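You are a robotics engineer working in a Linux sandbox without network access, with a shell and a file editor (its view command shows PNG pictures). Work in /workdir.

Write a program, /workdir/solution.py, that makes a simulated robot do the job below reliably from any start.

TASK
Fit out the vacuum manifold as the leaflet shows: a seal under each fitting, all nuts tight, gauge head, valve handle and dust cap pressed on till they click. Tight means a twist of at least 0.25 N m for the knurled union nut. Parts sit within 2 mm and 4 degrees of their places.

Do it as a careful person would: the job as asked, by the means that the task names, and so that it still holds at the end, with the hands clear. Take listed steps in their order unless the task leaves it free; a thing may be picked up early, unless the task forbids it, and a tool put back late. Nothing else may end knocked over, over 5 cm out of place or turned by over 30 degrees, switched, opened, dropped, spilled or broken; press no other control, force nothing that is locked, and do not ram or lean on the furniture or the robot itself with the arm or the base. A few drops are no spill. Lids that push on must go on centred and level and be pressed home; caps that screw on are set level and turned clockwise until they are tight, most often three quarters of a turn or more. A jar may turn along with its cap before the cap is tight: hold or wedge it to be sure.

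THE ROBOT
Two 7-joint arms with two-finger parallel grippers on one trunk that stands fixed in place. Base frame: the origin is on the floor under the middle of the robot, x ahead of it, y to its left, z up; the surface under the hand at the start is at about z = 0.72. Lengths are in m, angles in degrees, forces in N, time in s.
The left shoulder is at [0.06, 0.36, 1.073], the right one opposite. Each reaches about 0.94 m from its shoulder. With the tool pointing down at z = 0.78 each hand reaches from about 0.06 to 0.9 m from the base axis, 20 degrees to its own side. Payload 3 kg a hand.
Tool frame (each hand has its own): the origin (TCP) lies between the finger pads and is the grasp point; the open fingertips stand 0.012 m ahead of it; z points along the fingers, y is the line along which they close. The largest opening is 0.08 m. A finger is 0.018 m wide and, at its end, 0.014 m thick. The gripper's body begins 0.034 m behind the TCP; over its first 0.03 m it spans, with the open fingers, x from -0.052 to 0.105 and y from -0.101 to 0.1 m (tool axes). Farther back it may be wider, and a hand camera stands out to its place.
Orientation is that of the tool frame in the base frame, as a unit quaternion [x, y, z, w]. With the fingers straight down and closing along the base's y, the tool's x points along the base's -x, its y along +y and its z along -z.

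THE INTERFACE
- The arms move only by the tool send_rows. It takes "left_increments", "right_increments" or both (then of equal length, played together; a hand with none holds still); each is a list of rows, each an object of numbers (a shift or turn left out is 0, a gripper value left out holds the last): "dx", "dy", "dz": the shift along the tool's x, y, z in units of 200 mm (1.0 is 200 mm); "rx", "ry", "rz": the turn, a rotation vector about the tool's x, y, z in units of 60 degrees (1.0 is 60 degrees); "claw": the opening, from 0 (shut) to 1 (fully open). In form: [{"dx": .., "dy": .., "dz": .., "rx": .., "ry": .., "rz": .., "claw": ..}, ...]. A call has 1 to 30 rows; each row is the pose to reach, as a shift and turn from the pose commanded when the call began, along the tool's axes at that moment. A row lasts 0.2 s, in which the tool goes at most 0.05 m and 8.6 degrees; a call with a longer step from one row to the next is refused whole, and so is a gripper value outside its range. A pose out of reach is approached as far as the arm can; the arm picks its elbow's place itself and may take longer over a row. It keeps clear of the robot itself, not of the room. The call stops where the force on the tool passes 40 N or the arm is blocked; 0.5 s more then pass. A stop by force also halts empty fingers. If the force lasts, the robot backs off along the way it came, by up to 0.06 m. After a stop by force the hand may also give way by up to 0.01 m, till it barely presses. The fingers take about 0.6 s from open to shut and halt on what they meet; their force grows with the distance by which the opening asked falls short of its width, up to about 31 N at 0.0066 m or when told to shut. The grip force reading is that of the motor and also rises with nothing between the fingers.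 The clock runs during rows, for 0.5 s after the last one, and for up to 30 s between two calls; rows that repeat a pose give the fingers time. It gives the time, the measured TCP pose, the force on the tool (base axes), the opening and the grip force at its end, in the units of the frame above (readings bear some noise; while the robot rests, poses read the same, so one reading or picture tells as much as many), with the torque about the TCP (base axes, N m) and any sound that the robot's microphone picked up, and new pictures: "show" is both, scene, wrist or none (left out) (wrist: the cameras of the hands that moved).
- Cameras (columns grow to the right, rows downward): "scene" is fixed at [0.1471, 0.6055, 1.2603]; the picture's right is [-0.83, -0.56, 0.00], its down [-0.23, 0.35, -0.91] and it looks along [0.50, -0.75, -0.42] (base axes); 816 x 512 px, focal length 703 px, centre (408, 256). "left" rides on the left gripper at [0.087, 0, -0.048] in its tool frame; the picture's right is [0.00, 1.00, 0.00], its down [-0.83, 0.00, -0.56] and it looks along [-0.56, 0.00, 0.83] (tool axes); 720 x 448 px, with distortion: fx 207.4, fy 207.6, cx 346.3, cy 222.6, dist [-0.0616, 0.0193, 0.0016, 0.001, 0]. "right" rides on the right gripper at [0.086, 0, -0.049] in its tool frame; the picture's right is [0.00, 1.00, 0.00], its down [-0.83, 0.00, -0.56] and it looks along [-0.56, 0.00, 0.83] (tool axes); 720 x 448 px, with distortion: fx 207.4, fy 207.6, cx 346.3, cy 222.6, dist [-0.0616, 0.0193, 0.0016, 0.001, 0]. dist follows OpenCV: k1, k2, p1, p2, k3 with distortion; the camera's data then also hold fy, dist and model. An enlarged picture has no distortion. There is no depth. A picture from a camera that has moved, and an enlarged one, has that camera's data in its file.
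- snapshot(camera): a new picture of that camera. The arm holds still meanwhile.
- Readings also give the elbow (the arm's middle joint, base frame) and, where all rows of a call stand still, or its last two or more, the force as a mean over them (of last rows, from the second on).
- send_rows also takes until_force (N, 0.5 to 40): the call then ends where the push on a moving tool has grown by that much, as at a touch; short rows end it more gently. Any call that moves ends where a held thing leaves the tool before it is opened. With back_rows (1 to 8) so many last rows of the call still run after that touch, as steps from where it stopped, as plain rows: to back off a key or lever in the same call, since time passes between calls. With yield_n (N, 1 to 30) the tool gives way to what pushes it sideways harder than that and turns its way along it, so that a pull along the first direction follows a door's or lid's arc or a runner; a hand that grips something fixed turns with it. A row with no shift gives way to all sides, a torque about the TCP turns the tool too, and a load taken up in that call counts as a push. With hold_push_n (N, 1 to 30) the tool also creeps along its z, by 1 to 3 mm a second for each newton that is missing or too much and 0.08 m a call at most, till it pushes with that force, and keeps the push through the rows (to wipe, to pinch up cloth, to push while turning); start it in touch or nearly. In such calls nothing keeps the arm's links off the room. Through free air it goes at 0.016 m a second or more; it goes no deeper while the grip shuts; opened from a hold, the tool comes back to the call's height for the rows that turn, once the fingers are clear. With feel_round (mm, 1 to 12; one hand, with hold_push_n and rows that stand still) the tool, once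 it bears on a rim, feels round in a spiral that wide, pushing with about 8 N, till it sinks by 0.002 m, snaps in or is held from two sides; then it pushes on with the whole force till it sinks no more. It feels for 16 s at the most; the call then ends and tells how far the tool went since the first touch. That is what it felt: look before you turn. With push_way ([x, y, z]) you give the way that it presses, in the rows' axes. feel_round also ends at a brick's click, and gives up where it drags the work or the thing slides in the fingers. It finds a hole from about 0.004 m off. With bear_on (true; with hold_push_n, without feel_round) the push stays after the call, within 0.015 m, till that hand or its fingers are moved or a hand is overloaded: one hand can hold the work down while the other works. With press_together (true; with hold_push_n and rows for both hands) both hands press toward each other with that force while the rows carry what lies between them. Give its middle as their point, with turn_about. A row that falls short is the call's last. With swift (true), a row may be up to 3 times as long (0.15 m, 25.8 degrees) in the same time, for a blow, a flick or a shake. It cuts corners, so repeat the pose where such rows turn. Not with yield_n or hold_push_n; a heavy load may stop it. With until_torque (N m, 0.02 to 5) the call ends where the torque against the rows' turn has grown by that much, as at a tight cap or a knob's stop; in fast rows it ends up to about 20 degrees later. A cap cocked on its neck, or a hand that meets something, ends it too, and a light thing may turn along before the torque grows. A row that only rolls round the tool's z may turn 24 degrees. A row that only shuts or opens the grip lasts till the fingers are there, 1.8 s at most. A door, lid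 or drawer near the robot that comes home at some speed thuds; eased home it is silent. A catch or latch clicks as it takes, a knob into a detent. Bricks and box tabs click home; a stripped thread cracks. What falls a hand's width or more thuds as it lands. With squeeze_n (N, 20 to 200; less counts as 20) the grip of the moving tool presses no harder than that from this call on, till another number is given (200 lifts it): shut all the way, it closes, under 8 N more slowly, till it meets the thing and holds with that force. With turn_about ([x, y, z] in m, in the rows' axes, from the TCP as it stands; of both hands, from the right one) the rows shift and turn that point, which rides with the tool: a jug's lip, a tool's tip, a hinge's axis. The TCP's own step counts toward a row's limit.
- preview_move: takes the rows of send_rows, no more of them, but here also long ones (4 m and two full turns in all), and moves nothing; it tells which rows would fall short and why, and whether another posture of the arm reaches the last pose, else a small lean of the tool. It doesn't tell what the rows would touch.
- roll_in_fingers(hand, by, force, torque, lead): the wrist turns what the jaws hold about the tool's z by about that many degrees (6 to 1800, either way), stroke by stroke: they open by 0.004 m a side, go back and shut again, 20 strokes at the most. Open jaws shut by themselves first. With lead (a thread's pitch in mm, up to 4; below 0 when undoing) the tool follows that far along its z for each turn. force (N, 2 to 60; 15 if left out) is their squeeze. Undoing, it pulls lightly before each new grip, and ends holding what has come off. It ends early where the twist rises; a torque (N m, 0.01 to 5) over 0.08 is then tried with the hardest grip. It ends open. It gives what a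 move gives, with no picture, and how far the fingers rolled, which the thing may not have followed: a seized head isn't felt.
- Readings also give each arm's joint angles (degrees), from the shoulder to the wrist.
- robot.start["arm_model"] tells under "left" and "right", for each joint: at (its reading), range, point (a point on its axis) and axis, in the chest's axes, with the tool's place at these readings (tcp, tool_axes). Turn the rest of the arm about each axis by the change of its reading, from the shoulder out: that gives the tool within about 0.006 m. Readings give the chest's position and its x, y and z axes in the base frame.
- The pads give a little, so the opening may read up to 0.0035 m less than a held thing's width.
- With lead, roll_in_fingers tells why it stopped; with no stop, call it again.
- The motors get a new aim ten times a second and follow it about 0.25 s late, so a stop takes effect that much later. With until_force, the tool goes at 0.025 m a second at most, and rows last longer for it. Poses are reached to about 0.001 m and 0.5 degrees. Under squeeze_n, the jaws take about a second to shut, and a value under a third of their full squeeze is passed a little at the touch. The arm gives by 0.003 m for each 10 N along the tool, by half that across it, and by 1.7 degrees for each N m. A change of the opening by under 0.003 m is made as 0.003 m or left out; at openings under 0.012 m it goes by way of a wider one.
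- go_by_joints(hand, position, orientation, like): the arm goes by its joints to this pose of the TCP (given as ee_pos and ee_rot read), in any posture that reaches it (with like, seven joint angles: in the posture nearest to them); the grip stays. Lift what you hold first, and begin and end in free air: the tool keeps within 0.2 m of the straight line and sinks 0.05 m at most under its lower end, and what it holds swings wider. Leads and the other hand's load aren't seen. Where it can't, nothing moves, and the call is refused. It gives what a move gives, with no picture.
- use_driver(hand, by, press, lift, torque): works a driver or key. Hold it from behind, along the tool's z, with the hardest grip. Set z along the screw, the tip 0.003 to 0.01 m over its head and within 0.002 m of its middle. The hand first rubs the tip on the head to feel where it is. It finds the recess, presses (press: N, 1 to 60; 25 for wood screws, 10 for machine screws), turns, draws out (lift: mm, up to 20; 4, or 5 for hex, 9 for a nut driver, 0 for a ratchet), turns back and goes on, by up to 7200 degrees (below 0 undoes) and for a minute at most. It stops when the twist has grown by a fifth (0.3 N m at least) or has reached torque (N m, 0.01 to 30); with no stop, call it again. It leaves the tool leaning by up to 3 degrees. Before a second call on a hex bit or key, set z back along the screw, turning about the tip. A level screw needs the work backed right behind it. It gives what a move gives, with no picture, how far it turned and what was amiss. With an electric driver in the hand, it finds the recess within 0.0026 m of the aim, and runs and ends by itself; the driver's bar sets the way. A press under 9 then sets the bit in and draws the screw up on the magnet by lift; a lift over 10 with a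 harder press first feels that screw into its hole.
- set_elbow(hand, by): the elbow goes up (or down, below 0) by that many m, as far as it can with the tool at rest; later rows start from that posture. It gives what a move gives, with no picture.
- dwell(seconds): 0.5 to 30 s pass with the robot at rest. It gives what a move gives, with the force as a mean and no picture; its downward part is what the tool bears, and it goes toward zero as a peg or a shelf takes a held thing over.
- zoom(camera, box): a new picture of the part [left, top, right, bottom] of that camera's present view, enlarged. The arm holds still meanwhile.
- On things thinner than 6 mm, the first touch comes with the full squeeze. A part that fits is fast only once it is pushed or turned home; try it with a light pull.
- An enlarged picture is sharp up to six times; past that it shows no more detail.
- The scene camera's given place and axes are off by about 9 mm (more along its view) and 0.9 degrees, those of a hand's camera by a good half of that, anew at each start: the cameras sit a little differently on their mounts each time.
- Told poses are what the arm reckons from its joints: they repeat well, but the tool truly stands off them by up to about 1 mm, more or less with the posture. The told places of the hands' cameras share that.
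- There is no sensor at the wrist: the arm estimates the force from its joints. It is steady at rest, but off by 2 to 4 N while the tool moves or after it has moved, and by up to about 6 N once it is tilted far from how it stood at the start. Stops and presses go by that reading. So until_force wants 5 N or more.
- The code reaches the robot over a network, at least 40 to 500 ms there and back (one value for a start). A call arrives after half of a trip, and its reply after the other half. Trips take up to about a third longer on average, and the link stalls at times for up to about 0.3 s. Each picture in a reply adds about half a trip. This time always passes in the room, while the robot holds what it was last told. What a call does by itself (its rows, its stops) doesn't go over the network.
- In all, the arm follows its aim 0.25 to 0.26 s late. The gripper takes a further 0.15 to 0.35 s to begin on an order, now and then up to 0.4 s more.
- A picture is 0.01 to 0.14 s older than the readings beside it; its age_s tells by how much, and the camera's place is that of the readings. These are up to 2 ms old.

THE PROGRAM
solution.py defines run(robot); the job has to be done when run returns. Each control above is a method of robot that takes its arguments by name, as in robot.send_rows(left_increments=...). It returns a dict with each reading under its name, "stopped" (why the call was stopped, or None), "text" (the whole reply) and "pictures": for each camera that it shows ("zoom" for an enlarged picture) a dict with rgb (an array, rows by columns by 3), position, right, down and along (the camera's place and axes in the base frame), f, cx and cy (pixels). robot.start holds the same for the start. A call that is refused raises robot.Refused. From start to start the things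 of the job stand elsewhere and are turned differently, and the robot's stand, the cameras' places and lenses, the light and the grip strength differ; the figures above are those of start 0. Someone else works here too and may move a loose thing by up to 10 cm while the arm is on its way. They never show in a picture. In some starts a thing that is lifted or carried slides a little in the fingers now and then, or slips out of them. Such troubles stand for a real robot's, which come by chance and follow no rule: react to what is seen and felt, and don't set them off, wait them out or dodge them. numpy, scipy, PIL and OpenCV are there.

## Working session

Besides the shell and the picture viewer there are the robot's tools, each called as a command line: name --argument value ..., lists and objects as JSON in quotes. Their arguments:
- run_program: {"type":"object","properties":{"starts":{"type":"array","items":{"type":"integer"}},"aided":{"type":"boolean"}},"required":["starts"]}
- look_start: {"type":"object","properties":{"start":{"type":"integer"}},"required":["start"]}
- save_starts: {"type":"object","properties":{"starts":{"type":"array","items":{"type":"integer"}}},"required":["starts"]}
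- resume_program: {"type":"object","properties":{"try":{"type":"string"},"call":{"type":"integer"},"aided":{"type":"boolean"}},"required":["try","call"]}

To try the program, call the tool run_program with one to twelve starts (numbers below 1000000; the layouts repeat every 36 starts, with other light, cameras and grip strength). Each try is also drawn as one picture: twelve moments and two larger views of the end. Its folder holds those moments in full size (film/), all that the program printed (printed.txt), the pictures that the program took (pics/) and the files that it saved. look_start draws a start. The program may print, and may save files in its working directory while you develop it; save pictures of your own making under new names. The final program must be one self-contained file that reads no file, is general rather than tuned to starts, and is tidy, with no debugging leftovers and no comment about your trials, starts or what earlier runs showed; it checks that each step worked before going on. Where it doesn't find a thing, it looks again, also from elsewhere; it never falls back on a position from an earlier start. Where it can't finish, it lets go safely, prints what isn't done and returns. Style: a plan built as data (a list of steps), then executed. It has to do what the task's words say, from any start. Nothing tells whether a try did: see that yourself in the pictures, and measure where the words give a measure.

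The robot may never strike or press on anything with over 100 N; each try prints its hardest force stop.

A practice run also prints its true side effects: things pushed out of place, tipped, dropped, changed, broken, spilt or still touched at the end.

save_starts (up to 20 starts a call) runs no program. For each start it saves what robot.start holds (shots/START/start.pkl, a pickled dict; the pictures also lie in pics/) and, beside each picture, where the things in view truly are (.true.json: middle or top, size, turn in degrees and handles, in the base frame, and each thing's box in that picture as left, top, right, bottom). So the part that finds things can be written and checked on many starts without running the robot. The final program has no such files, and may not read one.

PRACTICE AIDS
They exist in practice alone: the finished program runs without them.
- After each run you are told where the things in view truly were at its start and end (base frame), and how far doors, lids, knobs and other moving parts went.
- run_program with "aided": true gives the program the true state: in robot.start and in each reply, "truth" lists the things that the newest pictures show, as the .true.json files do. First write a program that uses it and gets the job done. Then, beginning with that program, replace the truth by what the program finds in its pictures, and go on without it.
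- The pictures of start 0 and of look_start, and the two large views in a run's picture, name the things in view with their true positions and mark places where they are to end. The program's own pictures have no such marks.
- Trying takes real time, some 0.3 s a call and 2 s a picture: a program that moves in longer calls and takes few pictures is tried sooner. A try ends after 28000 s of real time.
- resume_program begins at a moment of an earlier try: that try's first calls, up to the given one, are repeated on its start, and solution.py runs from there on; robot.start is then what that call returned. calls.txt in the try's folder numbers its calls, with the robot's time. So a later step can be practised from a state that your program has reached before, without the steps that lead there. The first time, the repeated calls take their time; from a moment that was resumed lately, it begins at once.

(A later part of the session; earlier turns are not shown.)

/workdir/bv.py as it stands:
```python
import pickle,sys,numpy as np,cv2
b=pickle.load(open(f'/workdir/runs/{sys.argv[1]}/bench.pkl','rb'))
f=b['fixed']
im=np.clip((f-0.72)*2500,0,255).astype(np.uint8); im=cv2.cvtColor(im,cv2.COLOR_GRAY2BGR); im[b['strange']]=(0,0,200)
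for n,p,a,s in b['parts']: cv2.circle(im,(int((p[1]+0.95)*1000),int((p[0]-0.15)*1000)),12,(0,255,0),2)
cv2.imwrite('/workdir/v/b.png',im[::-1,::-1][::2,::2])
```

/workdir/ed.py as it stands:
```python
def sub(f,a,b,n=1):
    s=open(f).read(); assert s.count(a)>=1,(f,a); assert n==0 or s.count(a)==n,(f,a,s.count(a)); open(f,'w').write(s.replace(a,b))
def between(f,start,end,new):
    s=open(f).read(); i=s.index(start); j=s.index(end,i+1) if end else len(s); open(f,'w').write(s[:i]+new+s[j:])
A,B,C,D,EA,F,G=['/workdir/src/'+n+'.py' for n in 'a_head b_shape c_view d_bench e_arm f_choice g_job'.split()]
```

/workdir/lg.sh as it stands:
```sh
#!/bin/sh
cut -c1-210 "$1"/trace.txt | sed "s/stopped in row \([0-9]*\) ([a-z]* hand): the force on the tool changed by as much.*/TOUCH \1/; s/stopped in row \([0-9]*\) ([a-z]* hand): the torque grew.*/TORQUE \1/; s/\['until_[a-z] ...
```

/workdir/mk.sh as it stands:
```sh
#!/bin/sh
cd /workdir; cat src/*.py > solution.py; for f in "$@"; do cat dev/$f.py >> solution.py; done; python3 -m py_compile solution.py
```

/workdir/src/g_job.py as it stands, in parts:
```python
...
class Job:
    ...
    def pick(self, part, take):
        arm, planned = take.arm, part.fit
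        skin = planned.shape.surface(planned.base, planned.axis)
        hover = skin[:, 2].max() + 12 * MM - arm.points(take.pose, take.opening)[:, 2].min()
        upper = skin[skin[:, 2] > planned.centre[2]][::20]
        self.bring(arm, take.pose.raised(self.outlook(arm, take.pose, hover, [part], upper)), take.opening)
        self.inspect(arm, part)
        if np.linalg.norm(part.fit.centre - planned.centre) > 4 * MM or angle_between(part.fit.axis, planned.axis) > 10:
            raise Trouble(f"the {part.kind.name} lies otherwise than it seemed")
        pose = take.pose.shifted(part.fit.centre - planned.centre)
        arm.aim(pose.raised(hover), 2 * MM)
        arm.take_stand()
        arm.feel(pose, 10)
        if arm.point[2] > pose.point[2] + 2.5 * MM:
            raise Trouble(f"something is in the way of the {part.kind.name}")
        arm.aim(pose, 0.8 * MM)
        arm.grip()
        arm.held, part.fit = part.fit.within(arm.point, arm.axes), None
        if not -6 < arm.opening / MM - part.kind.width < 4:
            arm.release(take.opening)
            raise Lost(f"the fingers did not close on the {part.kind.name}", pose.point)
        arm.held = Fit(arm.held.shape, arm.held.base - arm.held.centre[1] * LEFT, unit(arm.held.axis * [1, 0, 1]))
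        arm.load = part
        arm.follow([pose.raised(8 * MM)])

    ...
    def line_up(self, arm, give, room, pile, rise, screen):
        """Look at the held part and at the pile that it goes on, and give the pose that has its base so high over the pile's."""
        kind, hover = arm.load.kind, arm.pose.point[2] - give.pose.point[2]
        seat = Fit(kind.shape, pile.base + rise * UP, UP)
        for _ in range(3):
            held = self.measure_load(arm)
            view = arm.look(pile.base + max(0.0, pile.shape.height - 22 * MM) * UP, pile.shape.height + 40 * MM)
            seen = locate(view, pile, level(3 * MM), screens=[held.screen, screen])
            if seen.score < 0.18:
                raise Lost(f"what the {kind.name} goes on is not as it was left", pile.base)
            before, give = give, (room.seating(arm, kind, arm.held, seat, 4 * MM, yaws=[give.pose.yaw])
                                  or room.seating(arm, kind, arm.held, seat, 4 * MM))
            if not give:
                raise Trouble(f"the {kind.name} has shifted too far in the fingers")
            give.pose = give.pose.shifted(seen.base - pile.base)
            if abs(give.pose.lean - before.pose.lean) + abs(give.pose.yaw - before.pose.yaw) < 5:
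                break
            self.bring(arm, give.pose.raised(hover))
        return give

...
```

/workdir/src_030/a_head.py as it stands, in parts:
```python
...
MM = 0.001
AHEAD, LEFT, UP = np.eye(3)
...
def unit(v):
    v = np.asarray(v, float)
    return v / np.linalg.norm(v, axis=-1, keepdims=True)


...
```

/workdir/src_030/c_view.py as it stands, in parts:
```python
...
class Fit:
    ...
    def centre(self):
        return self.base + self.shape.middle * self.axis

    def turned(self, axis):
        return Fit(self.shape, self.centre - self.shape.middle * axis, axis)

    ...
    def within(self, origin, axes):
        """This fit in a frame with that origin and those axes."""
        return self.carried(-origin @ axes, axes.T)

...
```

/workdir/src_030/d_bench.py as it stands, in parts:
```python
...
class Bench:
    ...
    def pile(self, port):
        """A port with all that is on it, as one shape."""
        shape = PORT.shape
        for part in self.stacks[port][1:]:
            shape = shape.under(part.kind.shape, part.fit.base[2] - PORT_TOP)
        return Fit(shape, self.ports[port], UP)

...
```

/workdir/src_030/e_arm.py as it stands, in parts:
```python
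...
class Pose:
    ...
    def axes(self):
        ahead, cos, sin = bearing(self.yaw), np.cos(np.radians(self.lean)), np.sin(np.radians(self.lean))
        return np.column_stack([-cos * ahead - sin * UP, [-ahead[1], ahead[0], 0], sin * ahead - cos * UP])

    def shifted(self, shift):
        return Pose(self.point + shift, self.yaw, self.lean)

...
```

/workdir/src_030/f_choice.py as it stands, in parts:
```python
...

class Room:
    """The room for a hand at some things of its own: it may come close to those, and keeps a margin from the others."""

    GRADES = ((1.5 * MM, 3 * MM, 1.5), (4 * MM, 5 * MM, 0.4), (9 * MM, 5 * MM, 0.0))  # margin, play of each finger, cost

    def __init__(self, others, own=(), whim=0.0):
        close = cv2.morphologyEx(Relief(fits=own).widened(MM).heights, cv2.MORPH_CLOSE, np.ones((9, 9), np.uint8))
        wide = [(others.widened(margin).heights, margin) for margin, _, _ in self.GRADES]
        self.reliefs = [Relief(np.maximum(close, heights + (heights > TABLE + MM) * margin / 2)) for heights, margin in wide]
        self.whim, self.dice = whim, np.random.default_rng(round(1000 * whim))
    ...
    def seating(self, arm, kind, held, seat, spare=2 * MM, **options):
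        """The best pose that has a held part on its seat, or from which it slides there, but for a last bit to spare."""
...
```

```bash
cd /workdir && cat > e1.py <<'E'
from ed import *
sub(F,'''class Room:
''','''def centred(held):
    """A held part as it sits between the fingers, whatever was measured along their closing line."""
    return Fit(held.shape, held.base - held.centre[1] * LEFT, held.axis).turned(unit(held.axis * [1, 0, 1]))


class Room:
''')
sub(G,'''        arm.held, part.fit = part.fit.within(arm.point, arm.axes), None
''','''        arm.held, part.fit = centred(part.fit.within(arm.point, arm.axes)), None
''')
sub(G,'''        arm.held = Fit(arm.held.shape, arm.held.base - arm.held.centre[1] * LEFT, unit(arm.held.axis * [1, 0, 1]))
''','')
sub(G,'''            before, give = give, (room.seating(arm, kind, arm.held, seat, 4 * MM, yaws=[give.pose.yaw])
                                  or room.seating(arm, kind, arm.held, seat, 4 * MM))
''','''            before, give = give, (room.seating(arm, kind, centred(arm.held), seat, 4 * MM, yaws=[give.pose.yaw])
                                  or room.seating(arm, kind, centred(arm.held), seat, 4 * MM))
''')
sub(G,'''give.pose.shifted(seen.base - pile.base)
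''','''give.pose.shifted(seen.base - pile.base - arm.held.centre[1] * give.pose.axes[:, 1])
''')
E
python3 e1.py; awk 'length > 140 {print FILENAME": "FNR}' src/*.py; diff -r src src_030; ./mk.sh trace
```

```text
diff -r src/f_choice.py src_030/f_choice.py
31,35d30
< def centred(held):
<     """A held part as it sits between the fingers, whatever was measured along their closing line."""
<     return Fit(held.shape, held.base - held.centre[1] * LEFT, held.axis).turned(unit(held.axis * [1, 0, 1]))
< 
< 
diff -r src/g_job.py src_030/g_job.py
275c275
<         arm.held, part.fit = centred(part.fit.within(arm.point, arm.axes)), None
---
>         arm.held, part.fit = part.fit.within(arm.point, arm.axes), None
278a279
>         arm.held = Fit(arm.held.shape, arm.held.base - arm.held.centre[1] * LEFT, unit(arm.held.axis * [1, 0, 1]))
300,301c301,302
<             before, give = give, (room.seating(arm, kind, centred(arm.held), seat, 4 * MM, yaws=[give.pose.yaw])
<                                   or room.seating(arm, kind, centred(arm.held), seat, 4 * MM))
---
>             before, give = give, (room.seating(arm, kind, arm.held, seat, 4 * MM, yaws=[give.pose.yaw])
>                                   or room.seating(arm, kind, arm.held, seat, 4 * MM))
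304c305
<             give.pose = give.pose.shifted(seen.base - pile.base - arm.held.centre[1] * give.pose.axes[:, 1])
---
>             give.pose = give.pose.shifted(seen.base - pile.base)
```

run_program --starts '[76,77,78,79,81,82,83,84,85,86,87,89]' --aided true

```text
start 76: the program ran to its end; ended at 1082 s after 634 calls; force stops 0; side effects: none; picture: runs/032_start76/film.png
truly, at the start (base frame, m): centring seal middle [0.584, 0.034, 0.726], turned -148.0 degrees; sensor tube middle [0.657, 0.049, 0.747], turned 68.0 degrees; centring seal middle [0.619, -0.176, 0.726], turned -131.0 degrees; brass vent valve middle [0.523, -0.255, 0.744], turned 7.0 degrees; centring seal middle [0.68, -0.097, 0.726], turned 168.0 degrees; copper hose barb middle [0.729, 0.211, 0.747], turned -149.0 degrees; centring seal middle [0.756, 0.107, 0.726], turned -55.0 degrees; blue blanking stub middle [0.782, -0.392, 0.737], turned -148.0 degrees; knurled union nut middle [0.651, -0.018, 0.731], turned 19.0 degrees; knurled union nut middle [0.669, -0.407, 0.731], turned 178.0 degrees; knurled union nut middle [0.538, -0.052, 0.731], turned 2.0 degrees; knurled union nut middle [0.485, -0.43, 0.731], turned -143.0 degrees; green gauge head middle [0.877, -0.437, 0.742], turned 164.0 degrees; black valve handle middle [0.683, -0.247, 0.727], turned -75.0 degrees; red dust cap middle [0.576, 0.095, 0.73], turned 24.0 degrees; black grooved roller middle [0.655, 0.302, 0.74], turned -90.0 degrees
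truly, at the end (base frame, m): centring seal middle [0.775, -0.111, 0.798], turned 164.0 degrees; sensor tube middle [0.776, -0.032, 0.827], turned -114.0 degrees; centring seal middle [0.775, -0.267, 0.798], turned -131.0 degrees; brass vent valve middle [0.776, -0.111, 0.824], turned -5.0 degrees; centring seal middle [0.775, -0.189, 0.798], turned 145.0 degrees; copper hose barb middle [0.775, -0.188, 0.827], turned 8.0 degrees; centring seal middle [0.775, -0.032, 0.798], turned -116.0 degrees; blue blanking stub middle [0.775, -0.266, 0.817], turned 172.0 degrees; knurled union nut middle [0.775, -0.033, 0.799], turned 134.0 degrees; knurled union nut middle [0.775, -0.189, 0.799], turned -40.0 degrees; knurled union nut middle [0.775, -0.111, 0.799], turned 160.0 degrees; knurled union nut middle [0.775, -0.267, 0.799], turned 55.0 degrees; green gauge head middle [0.776, -0.032, 0.862], turned 164.0 degrees; black valve handle middle [0.776, -0.111, 0.844], turned -35.0 degrees; red dust cap middle [0.775, -0.188, 0.848], turned 13.0 degrees; black grooved roller middle [0.655, 0.47, 0.74], turned -90.0 degrees
1082 The manifold is fitted out.

start 77: the program ran to its end; ended at 1111 s after 691 calls; force stops 2, the hardest at 43 N; side effects: none; picture: runs/032_start77/film.png
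truly, at the start (base frame, m): centring seal middle [0.648, 0.144, 0.726], turned 135.0 degrees; sensor tube middle [0.488, -0.211, 0.747], turned -28.0 degrees; centring seal middle [0.582, 0.12, 0.726], turned -95.0 degrees; brass vent valve middle [0.547, -0.228, 0.744], turned 36.0 degrees; centring seal middle [0.578, 0.064, 0.726], turned 102.0 degrees; copper hose barb middle [0.601, -0.144, 0.747], turned 163.0 degrees; centring seal middle [0.758, 0.174, 0.726], turned -90.0 degrees; blue blanking stub middle [0.511, -0.143, 0.737], turned -175.0 degrees; knurled union nut middle [0.359, -0.098, 0.731], turned -67.0 degrees; knurled union nut middle [0.599, -0.394, 0.731], turned 20.0 degrees; knurled union nut middle [0.42, -0.209, 0.731], turned -12.0 degrees; knurled union nut middle [0.436, -0.503, 0.731], turned 73.0 degrees; green gauge head middle [0.761, -0.467, 0.742], turned -62.0 degrees; black valve handle middle [0.666, 0.064, 0.727], turned 5.0 degrees; red dust cap middle [0.554, -0.044, 0.73], turned 107.0 degrees; black grooved roller middle [0.555, 0.302, 0.74], turned -90.0 degrees
truly, at the end (base frame, m): centring seal middle [0.675, -0.111, 0.798], turned 129.0 degrees; sensor tube middle [0.676, -0.032, 0.827], turned -43.0 degrees; centring seal middle [0.675, -0.189, 0.798], turned 175.0 degrees; brass vent valve middle [0.676, -0.111, 0.824], turned 9.0 degrees; centring seal middle [0.675, -0.267, 0.798], turned 84.0 degrees; copper hose barb middle [0.675, -0.189, 0.827], turned -41.0 degrees; centring seal middle [0.675, -0.033, 0.798], turned 125.0 degrees; blue blanking stub middle [0.675, -0.267, 0.817], turned -175.0 degrees; knurled union nut middle [0.675, -0.033, 0.799], turned -127.0 degrees; knurled union nut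 middle [0.675, -0.189, 0.799], turned 167.0 degrees; knurled union nut middle [0.675, -0.111, 0.799], turned 88.0 degrees; knurled union nut middle [0.675, -0.267, 0.799], turned 143.0 degrees; green gauge head middle [0.676, -0.032, 0.862], turned -62.0 degrees; black valve handle middle [0.676, -0.111, 0.844], turned -35.0 degrees; red dust cap middle [0.676, -0.189, 0.849], turned 107.0 degrees; black grooved roller middle [0.555, 0.47, 0.74], turned -90.0 degrees
247 set seal SPARE: seal sits askew SPARE.
262 set seal SPARE: right arm was stopped on its way.
822 set union nut SPARE: union nut is not where it was.
1110 The manifold is fitted out.

start 78: the program ran to its end; ended at 933 s after 622 calls; force stops 0; side effects: none; picture: runs/032_start78/film.png
truly, at the start (base frame, m): centring seal middle [0.479, 0.155, 0.726], turned 89.0 degrees; sensor tube middle [0.583, 0.049, 0.747], turned 18.0 degrees; centring seal middle [0.609, -0.226, 0.726], turned -112.0 degrees; brass vent valve middle [0.535, -0.11, 0.744], turned 136.0 degrees; centring seal middle [0.543, -0.01, 0.726], turned -118.0 degrees; copper hose barb middle [0.731, -0.089, 0.747], turned -135.0 degrees; centring seal middle [0.678, 0.062, 0.726], turned 113.0 degrees; blue blanking stub middle [0.506, -0.532, 0.737], turned -173.0 degrees; knurled union nut middle [0.413, -0.135, 0.731], turned 10.0 degrees; knurled union nut middle [0.723, -0.349, 0.731], turned 90.0 degrees; knurled union nut middle [0.619, -0.381, 0.731], turned 146.0 degrees; knurled union nut middle [0.49, -0.291, 0.731], turned 174.0 degrees; green gauge head middle [0.546, -0.361, 0.742], turned -6.0 degrees; black valve handle middle [0.386, 0.124, 0.727], turned 150.0 degrees; red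 dust cap middle [0.593, -0.125, 0.73], turned -15.0 degrees; black grooved roller middle [0.555, 0.302, 0.74], turned -90.0 degrees
truly, at the end (base frame, m): centring seal middle [0.675, -0.033, 0.798], turned -63.0 degrees; sensor tube middle [0.676, -0.032, 0.827], turned 32.0 degrees; centring seal middle [0.676, -0.266, 0.798], turned -111.0 degrees; brass vent valve middle [0.676, -0.111, 0.824], turned 121.0 degrees; centring seal middle [0.676, -0.189, 0.798], turned 131.0 degrees; copper hose barb middle [0.676, -0.189, 0.827], turned 179.0 degrees; centring seal middle [0.675, -0.111, 0.798], turned 59.0 degrees; blue blanking stub middle [0.676, -0.266, 0.817], turned -172.0 degrees; knurled union nut middle [0.675, -0.033, 0.799], turned 144.0 degrees; knurled union nut middle [0.675, -0.189, 0.799], turned -130.0 degrees; knurled union nut middle [0.675, -0.267, 0.799], turned -16.0 degrees; knurled union nut middle [0.675, -0.111, 0.799], turned -60.0 degrees; green gauge head middle [0.676, -0.032, 0.862], turned -6.0 degrees; black valve handle middle [0.676, -0.111, 0.844], turned 51.0 degrees; red dust cap middle [0.676, -0.189, 0.848], turned -26.0 degrees; black grooved roller middle [0.555, 0.47, 0.74], turned -90.0 degrees
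933 The manifold is fitted out.

start 79: the program ran to its end; ended at 1130 s after 664 calls; force stops 1, the hardest at 40 N; side effects: none; picture: runs/032_start79/film.png
truly, at the start (base frame, m): centring seal middle [0.837, 0.21, 0.726], turned 157.0 degrees; sensor tube middle [0.595, -0.047, 0.747], turned 167.0 degrees; centring seal middle [0.521, -0.259, 0.726], turned 23.0 degrees; brass vent valve middle [0.68, -0.372, 0.744], turned -108.0 degrees; centring seal middle [0.514, -0.113, 0.726], turned 30.0 degrees; copper hose barb middle [0.682, 0.162, 0.747], turned -73.0 degrees; centring seal middle [0.649, 0.067, 0.726], turned 41.0 degrees; blue blanking stub middle [0.789, -0.491, 0.737], turned 173.0 degrees; knurled union nut middle [0.637, -0.236, 0.731], turned -123.0 degrees; knurled union nut middle [0.502, -0.4, 0.731], turned -111.0 degrees; knurled union nut middle [0.781, -0.364, 0.731], turned -156.0 degrees; knurled union nut middle [0.589, -0.413, 0.731], turned 145.0 degrees; green gauge head middle [0.618, -0.522, 0.742], turned 30.0 degrees; black valve handle middle [0.558, 0.138, 0.727], turned 148.0 degrees; red dust cap middle [0.777, 0.116, 0.73], turned 84.0 degrees; black grooved roller middle [0.605, 0.302, 0.74], turned -90.0 degrees
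truly, at the end (base frame, m): centring seal middle [0.726, -0.033, 0.798], turned -77.0 degrees; sensor tube middle [0.726, -0.032, 0.827], turned 167.0 degrees; centring seal middle [0.725, -0.266, 0.798], turned 22.0 degrees; brass vent valve middle [0.726, -0.111, 0.824], turned -128.0 degrees; centring seal middle [0.726, -0.189, 0.798], turned -41.0 degrees; copper hose barb middle [0.726, -0.189, 0.827], turned -171.0 degrees; centring seal middle [0.726, -0.111, 0.798], turned 30.0 degrees; blue blanking stub middle [0.725, -0.267, 0.817], turned 172.0 degrees; knurled union nut middle [0.725, -0.033, 0.799], turned 16.0 degrees; knurled union nut middle [0.725, -0.189, 0.799], turned 52.0 degrees; knurled union nut middle [0.725, -0.111, 0.799], turned -32.0 degrees; knurled union nut middle [0.725, -0.267, 0.799], turned -6.0 degrees; green gauge head middle [0.726, -0.032, 0.862], turned 30.0 degrees; black valve handle middle [0.726, -0.111, 0.844], turned 178.0 degrees; red dust cap middle [0.726, -0.189, 0.848], turned 74.0 degrees; black grooved roller middle [0.605, 0.47, 0.74], turned -90.0 degrees
1130 The manifold is fitted out.

start 81: the program ran to its end; ended at 942 s after 648 calls; force stops 1, the hardest at 40 N; side effects: none; picture: runs/032_start81/film.png
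truly, at the start (base frame, m): centring seal middle [0.581, 0.046, 0.726], turned -133.0 degrees; sensor tube middle [0.443, 0.006, 0.747], turned -87.0 degrees; centring seal middle [0.588, -0.243, 0.726], turned -1.0 degrees; brass vent valve middle [0.682, -0.467, 0.744], turned -78.0 degrees; centring seal middle [0.788, 0.229, 0.726], turned -33.0 degrees; copper hose barb middle [0.762, -0.059, 0.747], turned -86.0 degrees; centring seal middle [0.585, 0.153, 0.726], turned 0.0 degrees; blue blanking stub middle [0.532, -0.335, 0.737], turned 153.0 degrees; knurled union nut middle [0.442, -0.161, 0.731], turned -98.0 degrees; knurled union nut middle [0.597, -0.363, 0.731], turned 3.0 degrees; knurled union nut middle [0.562, -0.516, 0.731], turned 145.0 degrees; knurled union nut middle [0.466, -0.523, 0.731], turned 77.0 degrees; green gauge head middle [0.775, -0.285, 0.742], turned 176.0 degrees; black valve handle middle [0.747, 0.118, 0.727], turned -82.0 degrees; red dust cap middle [0.562, -0.006, 0.73], turned -179.0 degrees; black grooved roller middle [0.555, 0.302, 0.74], turned -90.0 degrees
truly, at the end (base frame, m): centring seal middle [0.675, -0.189, 0.798], turned -176.0 degrees; sensor tube middle [0.676, -0.032, 0.827], turned -165.0 degrees; centring seal middle [0.676, -0.266, 0.798], turned -1.0 degrees; brass vent valve middle [0.676, -0.111, 0.824], turned -90.0 degrees; centring seal middle [0.676, -0.032, 0.798], turned 66.0 degrees; copper hose barb middle [0.674, -0.189, 0.827], turned 2.0 degrees; centring seal middle [0.675, -0.111, 0.798], turned -5.0 degrees; blue blanking stub middle [0.676, -0.266, 0.817], turned 153.0 degrees; knurled union nut middle [0.675, -0.033, 0.799], turned 53.0 degrees; knurled union nut middle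 [0.675, -0.111, 0.799], turned 178.0 degrees; knurled union nut middle [0.675, -0.189, 0.799], turned -79.0 degrees; knurled union nut middle [0.675, -0.267, 0.799], turned -83.0 degrees; green gauge head middle [0.676, -0.032, 0.862], turned 157.0 degrees; black valve handle middle [0.676, -0.111, 0.844], turned -122.0 degrees; red dust cap middle [0.674, -0.189, 0.848], turned -180.0 degrees; black grooved roller middle [0.555, 0.47, 0.74], turned -90.0 degrees
286 set hose barb PUMP: hose barb slipped out of right hand.
588 set union nut PUMP: union nut slipped out of right hand.
942 The manifold is fitted out.

start 82: the program ran to its end; ended at 1155 s after 621 calls; force stops 0; side effects: none; picture: runs/032_start82/film.png
truly, at the start (base frame, m): centring seal middle [0.715, 0.094, 0.726], turned -122.0 degrees; sensor tube middle [0.669, 0.153, 0.747], turned -174.0 degrees; centring seal middle [0.616, 0.089, 0.726], turned 105.0 degrees; brass vent valve middle [0.581, -0.215, 0.744], turned -96.0 degrees; centring seal middle [0.551, 0.074, 0.726], turned -4.0 degrees; copper hose barb middle [0.545, -0.031, 0.747], turned 6.0 degrees; centring seal middle [0.558, 0.176, 0.726], turned -177.0 degrees; blue blanking stub middle [0.78, -0.488, 0.737], turned 91.0 degrees; knurled union nut middle [0.408, -0.049, 0.731], turned -79.0 degrees; knurled union nut middle [0.431, -0.208, 0.731], turned 84.0 degrees; knurled union nut middle [0.601, -0.473, 0.731], turned 163.0 degrees; knurled union nut middle [0.533, -0.378, 0.731], turned -37.0 degrees; green gauge head middle [0.479, -0.082, 0.742], turned -6.0 degrees; black valve handle middle [0.735, 0.189, 0.727], turned 119.0 degrees; red dust cap middle [0.534, -0.093, 0.73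], turned 99.0 degrees; black grooved roller middle [0.555, 0.302, 0.74], turned -90.0 degrees
truly, at the end (base frame, m): centring seal middle [0.675, -0.111, 0.798], turned -67.0 degrees; sensor tube middle [0.675, -0.033, 0.827], turned -102.0 degrees; centring seal middle [0.675, -0.189, 0.798], turned -15.0 degrees; brass vent valve middle [0.676, -0.111, 0.824], turned -109.0 degrees; centring seal middle [0.675, -0.267, 0.798], turned -13.0 degrees; copper hose barb middle [0.675, -0.189, 0.827], turned -6.0 degrees; centring seal middle [0.675, -0.033, 0.798], turned -26.0 degrees; blue blanking stub middle [0.675, -0.267, 0.817], turned 91.0 degrees; knurled union nut middle [0.675, -0.033, 0.799], turned 29.0 degrees; knurled union nut middle [0.675, -0.111, 0.799], turned -84.0 degrees; knurled union nut middle [0.675, -0.267, 0.799], turned 4.0 degrees; knurled union nut middle [0.675, -0.189, 0.799], turned 81.0 degrees; green gauge head middle [0.675, -0.033, 0.862], turned -6.0 degrees; black valve handle middle [0.676, -0.111, 0.844], turned 90.0 degrees; red dust cap middle [0.675, -0.189, 0.848], turned 100.0 degrees; black grooved roller middle [0.555, 0.47, 0.74], turned -90.0 degrees
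1154 The manifold is fitted out.

start 83: the program ran to its end; ended at 1006 s after 651 calls; force stops 0; side effects: none; picture: runs/032_start83/film.png
truly, at the start (base frame, m): centring seal middle [0.859, 0.034, 0.726], turned 93.0 degrees; sensor tube middle [0.632, -0.013, 0.747], turned -133.0 degrees; centring seal middle [0.492, -0.093, 0.726], turned 163.0 degrees; brass vent valve middle [0.694, -0.504, 0.744], turned -87.0 degrees; centring seal middle [0.767, 0.137, 0.726], turned -63.0 degrees; copper hose barb middle [0.476, 0.143, 0.747], turned 85.0 degrees; centring seal middle [0.737, -0.336, 0.726], turned -23.0 degrees; blue blanking stub middle [0.555, -0.334, 0.737], turned -31.0 degrees; knurled union nut middle [0.483, -0.262, 0.731], turned 127.0 degrees; knurled union nut middle [0.425, -0.413, 0.731], turned 111.0 degrees; knurled union nut middle [0.826, -0.509, 0.731], turned -26.0 degrees; knurled union nut middle [0.532, -0.446, 0.731], turned 126.0 degrees; green gauge head middle [0.666, -0.592, 0.742], turned 56.0 degrees; black valve handle middle [0.746, -0.025, 0.727], turned -87.0 degrees; red dust cap middle [0.368, -0.028, 0.73], turned -166.0 degrees; black grooved roller middle [0.555, 0.202, 0.74], turned -90.0 degrees
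truly, at the end (base frame, m): centring seal middle [0.675, -0.211, 0.798], turned 174.0 degrees; sensor tube middle [0.675, -0.134, 0.827], turned 131.0 degrees; centring seal middle [0.676, -0.289, 0.798], turned 62.0 degrees; brass vent valve middle [0.675, -0.211, 0.824], turned -97.0 degrees; centring seal middle [0.675, -0.133, 0.798], turned -98.0 degrees; copper hose barb middle [0.676, -0.289, 0.827], turned 174.0 degrees; blue blanking stub middle [0.675, -0.367, 0.817], turned -32.0 degrees; knurled union nut middle [0.675, -0.133, 0.799], turned -71.0 degrees; knurled union nut middle [0.675, -0.211, 0.799], turned -85.0 degrees; knurled union nut middle [0.675, -0.367, 0.799], turned 125.0 degrees; knurled union nut middle [0.675, -0.289, 0.799], turned -97.0 degrees; green gauge head middle [0.675, -0.134, 0.862], turned 56.0 degrees; black valve handle middle [0.675, -0.211, 0.844], turned -57.0 degrees; red dust cap middle [0.676, -0.289, 0.848], turned 29.0 degrees; black grooved roller middle [0.555, 0.37, 0.74], turned -90.0 degrees; white grooved roller middle [0.555, 0.632, 0.745], turned -90.0 degrees
1006 The manifold is fitted out.

start 84: the program ran to its end; ended at 1045 s after 668 calls; force stops 0; side effects: none; picture: runs/032_start84/film.png
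truly, at the start (base frame, m): centring seal middle [0.648, 0.026, 0.726], turned -114.0 degrees; sensor tube middle [0.738, -0.088, 0.747], turned 170.0 degrees; centring seal middle [0.646, 0.095, 0.726], turned -73.0 degrees; brass vent valve middle [0.464, -0.321, 0.744], turned -111.0 degrees; centring seal middle [0.723, 0.089, 0.726], turned -159.0 degrees; copper hose barb middle [0.412, 0.127, 0.747], turned 96.0 degrees; centring seal middle [0.553, 0.128, 0.726], turned 77.0 degrees; blue blanking stub middle [0.468, -0.415, 0.737], turned 84.0 degrees; knurled union nut middle [0.578, -0.143, 0.731], turned -35.0 degrees; knurled union nut middle [0.429, -0.089, 0.731], turned 164.0 degrees; knurled union nut middle [0.556, -0.362, 0.731], turned -134.0 degrees; knurled union nut middle [0.641, -0.48, 0.731], turned 16.0 degrees; green gauge head middle [0.45, -0.223, 0.742], turned 27.0 degrees; black valve handle middle [0.47, 0.055, 0.727], turned -11.0 degrees; red dust cap middle [0.523, 0.055, 0.73], turned -67.0 degrees; black grooved roller middle [0.555, 0.302, 0.74], turned -90.0 degrees
truly, at the end (base frame, m): centring seal middle [0.675, -0.267, 0.798], turned -44.0 degrees; sensor tube middle [0.676, -0.033, 0.827], turned 121.0 degrees; centring seal middle [0.675, -0.111, 0.798], turned -57.0 degrees; brass vent valve middle [0.676, -0.112, 0.824], turned -125.0 degrees; centring seal middle [0.675, -0.189, 0.798], turned 64.0 degrees; copper hose barb middle [0.676, -0.189, 0.827], turned 50.0 degrees; centring seal middle [0.675, -0.033, 0.798], turned -156.0 degrees; blue blanking stub middle [0.675, -0.267, 0.817], turned 84.0 degrees; knurled union nut middle [0.675, -0.111, 0.799], turned 119.0 degrees; knurled union nut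 middle [0.675, -0.033, 0.799], turned -35.0 degrees; knurled union nut middle [0.675, -0.189, 0.799], turned -13.0 degrees; knurled union nut middle [0.675, -0.267, 0.799], turned -146.0 degrees; green gauge head middle [0.676, -0.033, 0.862], turned 27.0 degrees; black valve handle middle [0.676, -0.112, 0.844], turned -52.0 degrees; red dust cap middle [0.676, -0.189, 0.848], turned -78.0 degrees; black grooved roller middle [0.555, 0.47, 0.74], turned -90.0 degrees
1045 The manifold is fitted out.

start 85: the program ran to its end; ended at 1370 s after 801 calls; force stops 0; side effects: none; picture: runs/032_start85/film.png
truly, at the start (base frame, m): centring seal middle [0.637, -0.19, 0.726], turned -129.0 degrees; sensor tube middle [0.392, 0.055, 0.747], turned -112.0 degrees; centring seal middle [0.664, 0.062, 0.726], turned -157.0 degrees; brass vent valve middle [0.561, -0.446, 0.744], turned 112.0 degrees; centring seal middle [0.726, 0.086, 0.726], turned 94.0 degrees; copper hose barb middle [0.512, 0.016, 0.747], turned -11.0 degrees; centring seal middle [0.562, 0.134, 0.726], turned 160.0 degrees; blue blanking stub middle [0.673, -0.369, 0.737], turned 40.0 degrees; knurled union nut middle [0.5, -0.057, 0.731], turned 176.0 degrees; knurled union nut middle [0.604, -0.261, 0.731], turned 26.0 degrees; knurled union nut middle [0.652, -0.586, 0.731], turned -146.0 degrees; knurled union nut middle [0.829, -0.41, 0.731], turned -99.0 degrees; green gauge head middle [0.629, -0.489, 0.742], turned -93.0 degrees; black valve handle middle [0.584, -0.032, 0.727], turned 51.0 degrees; red dust cap middle [0.454, 0.17, 0.73], turned -64.0 degrees; black grooved roller middle [0.605, 0.302, 0.74], turned -90.0 degrees
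truly, at the end (base frame, m): centring seal middle [0.725, -0.267, 0.798], turned -129.0 degrees; sensor tube middle [0.725, -0.033, 0.827], turned -102.0 degrees; centring seal middle [0.725, -0.189, 0.798], turned -168.0 degrees; brass vent valve middle [0.725, -0.111, 0.824], turned 113.0 degrees; centring seal middle [0.725, -0.111, 0.798], turned 54.0 degrees; copper hose barb middle [0.724, -0.189, 0.827], turned -30.0 degrees; centring seal middle [0.725, -0.033, 0.798], turned 159.0 degrees; blue blanking stub middle [0.726, -0.267, 0.817], turned 31.0 degrees; knurled union nut middle [0.725, -0.033, 0.799], turned -23.0 degrees; knurled union nut middle [0.725, -0.111, 0.799], turned -144.0 degrees; knurled union nut middle [0.725, -0.189, 0.799], turned 76.0 degrees; knurled union nut middle [0.725, -0.267, 0.799], turned 100.0 degrees; green gauge head middle [0.725, -0.033, 0.862], turned -92.0 degrees; black valve handle middle [0.725, -0.111, 0.844], turned 87.0 degrees; red dust cap middle [0.724, -0.189, 0.848], turned -83.0 degrees; black grooved roller middle [0.605, 0.47, 0.74], turned -90.0 degrees
566 set union nut PUMP: union nut lies otherwise than it seemed.
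574 set union nut PUMP: union nut lies otherwise than it seemed.
583 set union nut PUMP: union nut is not where it was.
838 set union nut SPARE: no hand gets at union nut.
944 set union nut SPARE: no union nut is to be seen.
1370 The manifold is fitted out.

start 86: the program ran to its end; ended at 1814 s after 626 calls; force stops 0; side effects: none; picture: runs/032_start86/film.png
truly, at the start (base frame, m): centring seal middle [0.823, 0.096, 0.726], turned 150.0 degrees; sensor tube middle [0.366, 0.11, 0.747], turned -138.0 degrees; centring seal middle [0.451, -0.1, 0.726], turned -90.0 degrees; brass vent valve middle [0.557, -0.405, 0.744], turned 72.0 degrees; centring seal middle [0.627, 0.078, 0.726], turned 162.0 degrees; copper hose barb middle [0.495, 0.091, 0.747], turned -105.0 degrees; centring seal middle [0.475, 0.174, 0.726], turned -13.0 degrees; blue blanking stub middle [0.669, -0.53, 0.737], turned 27.0 degrees; knurled union nut middle [0.521, -0.125, 0.731], turned -13.0 degrees; knurled union nut middle [0.453, -0.251, 0.731], turned 133.0 degrees; knurled union nut middle [0.549, -0.018, 0.731], turned -87.0 degrees; knurled union nut middle [0.517, -0.334, 0.731], turned 143.0 degrees; green gauge head middle [0.572, -0.258, 0.742], turned -28.0 degrees; black valve handle middle [0.689, 0.123, 0.727], turned 124.0 degrees; red dust cap middle [0.831, 0.239, 0.73], turned 9.0 degrees
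truly, at the end (base frame, m): centring seal middle [0.675, -0.111, 0.798], turned 123.0 degrees; sensor tube middle [0.675, -0.034, 0.827], turned -159.0 degrees; centring seal middle [0.675, -0.267, 0.798], turned -90.0 degrees; brass vent valve middle [0.675, -0.111, 0.824], turned 73.0 degrees; centring seal middle [0.675, -0.189, 0.798], turned 172.0 degrees; copper hose barb middle [0.578, -0.203, 0.732], turned -40.0 degrees; centring seal middle [0.675, -0.033, 0.798], turned 7.0 degrees; blue blanking stub middle [0.669, -0.53, 0.737], turned 27.0 degrees; knurled union nut middle [0.521, -0.125, 0.731], turned -13.0 degrees; knurled union nut middle [0.453, -0.251, 0.731], turned 133.0 degrees; knurled union nut middle [0.549, -0.018, 0.731], turned -87.0 degrees; knurled union nut middle [0.517, -0.334, 0.731], turned 143.0 degrees; green gauge head middle [0.572, -0.258, 0.742], turned -28.0 degrees; black valve handle middle [0.689, 0.123, 0.727], turned 124.0 degrees; red dust cap middle [0.831, 0.239, 0.73], turned 9.0 degrees; black grooved roller middle [0.555, 0.47, 0.74], turned -90.0 degrees
357 set hose barb PUMP: hose barb slipped out of right hand.
376 set hose barb PUMP: no hand gets at hose barb.
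542 set hose barb PUMP: no hand gets at hose barb.
667 set hose barb PUMP: no hose barb is to be seen.
770 set hose barb PUMP: no hand gets at hose barb.
937 set hose barb PUMP: no hand gets at hose barb.
1067 set hose barb PUMP: no hose barb is to be seen.
1174 set hose barb PUMP: no hand gets at hose barb.
1341 set hose barb PUMP: no hand gets at hose barb.
1468 set hose barb PUMP: no hose barb is to be seen.
1636 set hose barb PUMP: no hand gets at hose barb.
1807 set hose barb PUMP: no hand gets at hose barb.
1814 Not done: set hose barb PUMP; set blanking stub SPARE; set union nut GAUGE; tighten union nut GAUGE; set union nut VENT; tighten union nut VENT; set union nut PUMP; tighten union nut PUMP; set union nut SPARE; tighten union nut SPARE; set gauge head GAUGE; press home gauge head GAUGE; set valve handle VENT; press home valve handle VENT; set dust cap PUMP; press home dust cap PUMP.

start 87: the program ran to its end; ended at 1142 s after 695 calls; force stops 0; side effects: none; picture: runs/032_start87/film.png
truly, at the start (base frame, m): centring seal middle [0.76, 0.115, 0.726], turned -76.0 degrees; sensor tube middle [0.788, -0.096, 0.747], turned 175.0 degrees; centring seal middle [0.588, -0.009, 0.726], turned -169.0 degrees; brass vent valve middle [0.574, -0.355, 0.744], turned 73.0 degrees; centring seal middle [0.664, 0.211, 0.726], turned 133.0 degrees; copper hose barb middle [0.445, 0.104, 0.747], turned -7.0 degrees; centring seal middle [0.555, 0.119, 0.726], turned 126.0 degrees; blue blanking stub middle [0.562, -0.434, 0.737], turned 92.0 degrees; knurled union nut middle [0.581, -0.212, 0.731], turned -78.0 degrees; knurled union nut middle [0.605, -0.534, 0.731], turned -174.0 degrees; knurled union nut middle [0.641,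 -0.359, 0.731], turned 40.0 degrees; knurled union nut middle [0.451, -0.286, 0.731], turned 116.0 degrees; green gauge head middle [0.655, -0.108, 0.742], turned 126.0 degrees; black valve handle middle [0.627, 0.048, 0.727], turned 113.0 degrees; red dust cap middle [0.524, -0.084, 0.73], turned 162.0 degrees; black grooved roller middle [0.605, 0.302, 0.74], turned -90.0 degrees
truly, at the end (base frame, m): centring seal middle [0.726, -0.189, 0.798], turned 62.0 degrees; sensor tube middle [0.726, -0.033, 0.827], turned -38.0 degrees; centring seal middle [0.725, -0.267, 0.798], turned -169.0 degrees; brass vent valve middle [0.726, -0.111, 0.824], turned 46.0 degrees; centring seal middle [0.725, -0.032, 0.798], turned -140.0 degrees; copper hose barb middle [0.726, -0.189, 0.827], turned 179.0 degrees; centring seal middle [0.725, -0.111, 0.798], turned 113.0 degrees; blue blanking stub middle [0.726, -0.266, 0.817], turned 92.0 degrees; knurled union nut middle [0.725, -0.033, 0.799], turned 22.0 degrees; knurled union nut middle [0.725, -0.267, 0.799], turned 19.0 degrees; knurled union nut middle [0.725, -0.189, 0.799], turned -177.0 degrees; knurled union nut middle [0.725, -0.111, 0.799], turned -92.0 degrees; green gauge head middle [0.726, -0.033, 0.862], turned 156.0 degrees; black valve handle middle [0.726, -0.111, 0.844], turned 148.0 degrees; red dust cap middle [0.726, -0.189, 0.848], turned 161.0 degrees; black grooved roller middle [0.605, 0.47, 0.74], turned -90.0 degrees
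116 set seal GAUGE: seal is not where it was.
857 set gauge head GAUGE: gauge head is not where it was.
1017 set gauge head GAUGE: gauge head lies otherwise than it seemed.
1142 The manifold is fitted out.

start 89: the program ran to its end; ended at 1213 s after 815 calls; force stops 0; side effects: none; picture: runs/032_start89/film.png
truly, at the start (base frame, m): centring seal middle [0.544, -0.029, 0.726], turned -12.0 degrees; sensor tube middle [0.694, 0.074, 0.747], turned -94.0 degrees; centring seal middle [0.774, 0.069, 0.726], turned -151.0 degrees; brass vent valve middle [0.567, -0.425, 0.744], turned 46.0 degrees; copper hose barb middle [0.612, -0.154, 0.747], turned -26.0 degrees; centring seal middle [0.502, -0.168, 0.726], turned 67.0 degrees; blue blanking stub middle [0.629, -0.432, 0.737], turned 167.0 degrees; knurled union nut middle [0.656, -0.252, 0.731], turned -122.0 degrees; knurled union nut middle [0.68, -0.163, 0.731], turned 16.0 degrees; knurled union nut middle [0.823, -0.482, 0.731], turned -80.0 degrees; knurled union nut middle [0.9, -0.419, 0.731], turned -98.0 degrees; green gauge head middle [0.661, -0.329, 0.742], turned -85.0 degrees; black valve handle middle [0.692, 0.226, 0.727], turned -55.0 degrees; red dust cap middle [0.628, -0.065, 0.73], turned -63.0 degrees
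truly, at the end (base frame, m): centring seal middle [0.775, -0.111, 0.798], turned -12.0 degrees; sensor tube middle [0.776, -0.033, 0.827], turned 62.0 degrees; centring seal middle [0.775, -0.033, 0.798], turned 159.0 degrees; brass vent valve middle [0.775, -0.111, 0.824], turned 46.0 degrees; copper hose barb middle [0.775, -0.189, 0.827], turned 2.0 degrees; centring seal middle [0.775, -0.189, 0.798], turned -110.0 degrees; blue blanking stub middle [0.776, -0.266, 0.817], turned 168.0 degrees; knurled union nut middle [0.775, -0.111, 0.799], turned 17.0 degrees; knurled union nut middle [0.775, -0.033, 0.799], turned 137.0 degrees; knurled union nut middle [0.775, -0.267, 0.799], turned 121.0 degrees; knurled union nut middle [0.775, -0.189, 0.799], turned 14.0 degrees; green gauge head middle [0.776, -0.033, 0.862], turned -85.0 degrees; black valve handle middle [0.775, -0.111, 0.844], turned 75.0 degrees; red dust cap middle [0.775, -0.189, 0.848], turned -63.0 degrees; black grooved roller middle [0.655, 0.47, 0.74], turned -90.0 degrees; black grooved roller middle [0.655, 0.414, 0.74], turned -90.0 degrees
366 set union nut GAUGE: union nut slipped out of right hand.
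583 set union nut GAUGE: union nut does not go on.
1213 The manifold is fitted out.
```

```bash
cd /workdir && ./lg.sh runs/032_start86 | grep -v 'set_elbow\|joints\|wound' | awk '$1>340 && $1<560' | cut -c1-200; python3 bv.py 032_start86
```

```text
 344.2 inspect #49 ['0.62', '0.70'] (([495.4, 89.3, 720. ]), 0) err [0.4 -1.7 0. ] tilt 0
 349.5 send r n1 z 741.9 yaw 10 e [-0.5 0. -0.1] f [-0.8 -0.4 -0.4] tz 0.04 w 18.0 
 356.9 send r n5 z 841.2 yaw 0 e [0.7 0.1 3.2] f [-1.3 -0.3 0.3] tz 0.00 w 0.0 stopped in row 4 (right hand): the held thing left the tool; the commanded pose is now the measured one HEARD thud
 356.9 Trying to set the hose barb on port PUMP: the hose barb slipped out of the right hand.
 358.2 send r n1 z 841.3 yaw 0 e [0.1 0.3 0.1] f [-1.9 -0.2 0.5] tz 0.03 w 10.0 
 358.2 STEP set the hose barb on port PUMP call 194
 361.2 confirm #50 0.18 sh 0.96 [-3.9 -0.1 1.7] tilt 11.0 err [93.6 12.5 96.7] tilt 101
 364.3 confirm #51 0.70 sh 0.97 [0.1 -0. -0.4] tilt 0.4 err [0.6 -1.4 -0.4] tilt 0
 367.8 recheck #52 []
 367.8 recognised ['plainly'] [('hose barb', ([595.8, -183.3, 736.5]), ([-0.6, -0.8, -0.2]), '0.53', 'err [1.1 -0.8 -0.9] tilt 101')]
 367.8 searched; missing pic 52
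 376.3 recheck #53 []
 376.3 carry hose barb [595.8 -183.3 736.5] ax [-0.6 -0.8 -0.2] NONE call 203
 376.3 Trying to set the hose barb on port PUMP: no hand gets at the hose barb.
 376.3 STEP set the hose barb on port PUMP call 203
 380.7 recheck #54 ['0.37/1.0'] 
 380.7 recognised ['plainly'] 
 391.5 recheck #55 []
 391.5 recognised ['plainly'] 
 433.0 recheck #64 ['0.39/1.0'] 
 433.0 recognised ['plainly'] 
 499.8 recheck #73 ['0.37/1.0', '0.32/1.0', '0.36/1.0', '0.38/1.0'] 
 499.8 recognised ['plainly'] 
 499.8 recognised ['upright', 'plainly', 'among_strangers'] 
 499.8 recognised [('hose barb', ([595.1, -184.2, 736.5]), ([-0.6, -0.8, -0.2]), '0.41', 'err [0.3 -1.6 -0.9] tilt 101')]
 499.8 searched; missing pic 73
 541.6 recheck #74 []
 541.6 carry hose barb [595.1 -184.2 736.5] ax [-0.6 -0.8 -0.2] NONE call 250
 541.6 Trying to set the hose barb on port PUMP: no hand gets at the hose barb.
 541.6 STEP set the hose barb on port PUMP call 250
 546.3 recheck #75 []
 546.3 recognised ['plainly'] 
 556.6 recheck #76 []
 556.6 recognised ['plainly'] 
```

View /workdir/v/b.png

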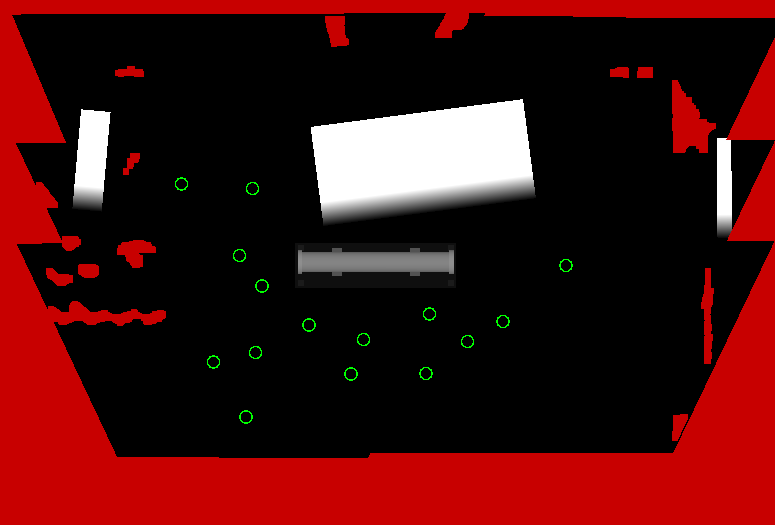

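```bash
cd /workdir && F='set_elbow\|joints\|wound'; ./lg.sh runs/032_start85 | grep -v "$F" | awk '$1>550 && $1<1110' | grep -v 'send r n1 \|send r n[0-9]* z 8[0-2]' | cut -c1-190 | head -70
```

```text
 555.6 strain 0.72
 556.4 confirm #69 0.63 sh 0.73 [1.1 1. -0. ] tilt 0.7 err [0.2 -0.7 0.4] tilt 0
 556.4 turned 933.2061254065655
 556.4 STEP set the union nut on port PUMP call 378
 562.3 recheck #70 ['0.39/1.0'] 
 562.3 carry union nut [829.1 -412.4 720. ] ax [0. 0. 1.] r y0 l0 c0.0 > r y0 l-0 c0.0 held [0. 0. 16.6] call 382
 566.1 inspect #71 ['0.23', '0.16', '0.36'] (([822.6, -412.2, 718.7]), 1) err [-6.5 -2.2 -0.9] tilt 0
 566.1 Trying to set the union nut on port PUMP: the union nut lies otherwise than it seemed.
 566.1 STEP set the union nut on port PUMP call 384
 570.5 recheck #72 ['0.39/1.0'] 
 570.5 carry union nut [822.6 -412.2 718.7] ax [-0. 0. 1.] r y0 l0 c0.0 > r y0 l-0 c0.0 held [0. 0. 16.6] call 388
 574.2 inspect #73 ['0.31', '0.19', '0.61'] (([826.9, -412. , 717.5]), 0) err [-2. -2. -2.1] tilt 0
 574.2 Trying to set the union nut on port PUMP: the union nut lies otherwise than it seemed.
 574.2 STEP set the union nut on port PUMP call 390
 578.7 recheck #74 []
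 578.7 carry union nut [826.9 -412. 717.5] ax [0. -0. 1.] r y0 l0 c0.1 > r y20 l-0 c0.1 held [0. 0. 16.6] call 394
 583.1 inspect #75 ['0.21', '0.17', '0.29'] None err [1. -1.5 0.5] tilt 0
 583.1 Trying to set the union nut on port PUMP: the union nut is not where it was.
 583.1 STEP set the union nut on port PUMP call 396
 587.5 recheck #76 []
 587.5 recognised ['plainly'] 
 596.6 recheck #77 []
 596.6 recognised ['plainly'] 
 631.7 recheck #86 ['0.35/1.0', '0.36/1.0', '0.29/1.0'] 
 631.7 recognised ['plainly'] 
 687.8 recheck #95 ['0.33/1.0', '0.36/1.0'] 
 687.8 recognised ['plainly'] 
 687.8 recognised ['upright', 'plainly', 'among_strangers'] 
 687.8 recognised [('union nut', ([764.8, -89.5, 748.7]), ([-1., 0., 0.]), '0.25', 'err [28.4 21.6 -50.3] tilt 0')]
 687.8 searched; missing pic 95
 728.5 recheck #96 ['0.11/0.4'] 
 728.5 carry union nut [764.8 -89.5 748.7] ax [-1. 0. 0.] NONE call 444
 736.7 recheck #97 ['0.38/1.0'] 
 736.7 carry union nut [650.1 -587.9 720. ] ax [0. 0. 1.] r y0 l0 c0.0 > r y60 l-0 c0.1 held [0. 0. 16.6] call 448
 741.3 inspect #98 ['0.57', '0.23', '0.59'] (([650.7, -587.7, 720. ]), 0) err [-1.3 -1.7 0.4] tilt 0
 754.6 load #99 0.66 sh 0.92 moved [0.1 0. -1.4] turn 0.6 err [-0.1 -2. 0.2] tilt 0
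 754.6 pile #100 0.34 sh 0.90 [-0.5 0.7 0. ] seat z 820.2
 765.4 confirm #101 0.70 sh 0.77 [0.2 0.5 0.4] tilt 0.5 err [-0.2 -1.1 1.1] tilt 0
 765.4 STEP tighten the union nut on port PUMP call 470
 828.7 strain 0.75
 829.5 confirm #102 0.65 sh 0.72 [-0.7 0.8 -0.1] tilt 0.6 err [-1.2 -0.8 0.3] tilt 0
 829.5 turned 1008.0
 829.5 STEP set the union nut on port SPARE call 509
 838.2 recheck #103 ['0.16/0.4'] 
 838.2 carry union nut [764.8 -89.5 748.7] ax [-1. 0. 0.] NONE call 513
 838.2 Trying to set the union nut on port SPARE: no hand gets at the union nut.
 838.2 STEP set the union nut on port SPARE call 513
 842.3 recheck #104 []
 842.3 recognised ['plainly'] 
 851.9 recheck #105 ['0.32/1.0'] 
 851.9 recognised ['plainly'] 
 888.4 recheck #114 ['0.33/1.0', '0.34/1.0'] 
 888.4 recognised ['plainly'] 
 943.8 send l n7 z 1050.2 yaw -180 e [1.9 2.8 0.2] f [0. -1.3 1.3] tz -0.12 w 80.0 
 943.8 recheck #123 ['0.33/1.0', '0.35/1.0'] 
 943.8 recognised ['plainly'] 
 943.8 recognised ['upright', 'plainly', 'among_strangers'] 
 943.8 recognised []
 943.8 searched; missing ['union nut'] pic 123
 943.8 Trying to set the union nut on port SPARE: no union nut is to be seen.
 943.8 STEP set the union nut on port SPARE call 558
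1011.6 recheck #132 ['0.34/1.0', '0.31/1.0'] 
1011.6 recognised ['plainly'] 
1071.0 recheck #141 ['0.36/1.0', '0.38/1.0'] 
1071.0 recognised ['plainly'] 
1071.0 recognised ['upright', 'plainly', 'among_strangers'] 
1071.0 recognised [('union nut', ([827., -413., 720.]), ([0., 0., 1.]), '0.30', 'err [-2. -3. 0.4] tilt 0')]
1071.0 searched; missing pic 141
```

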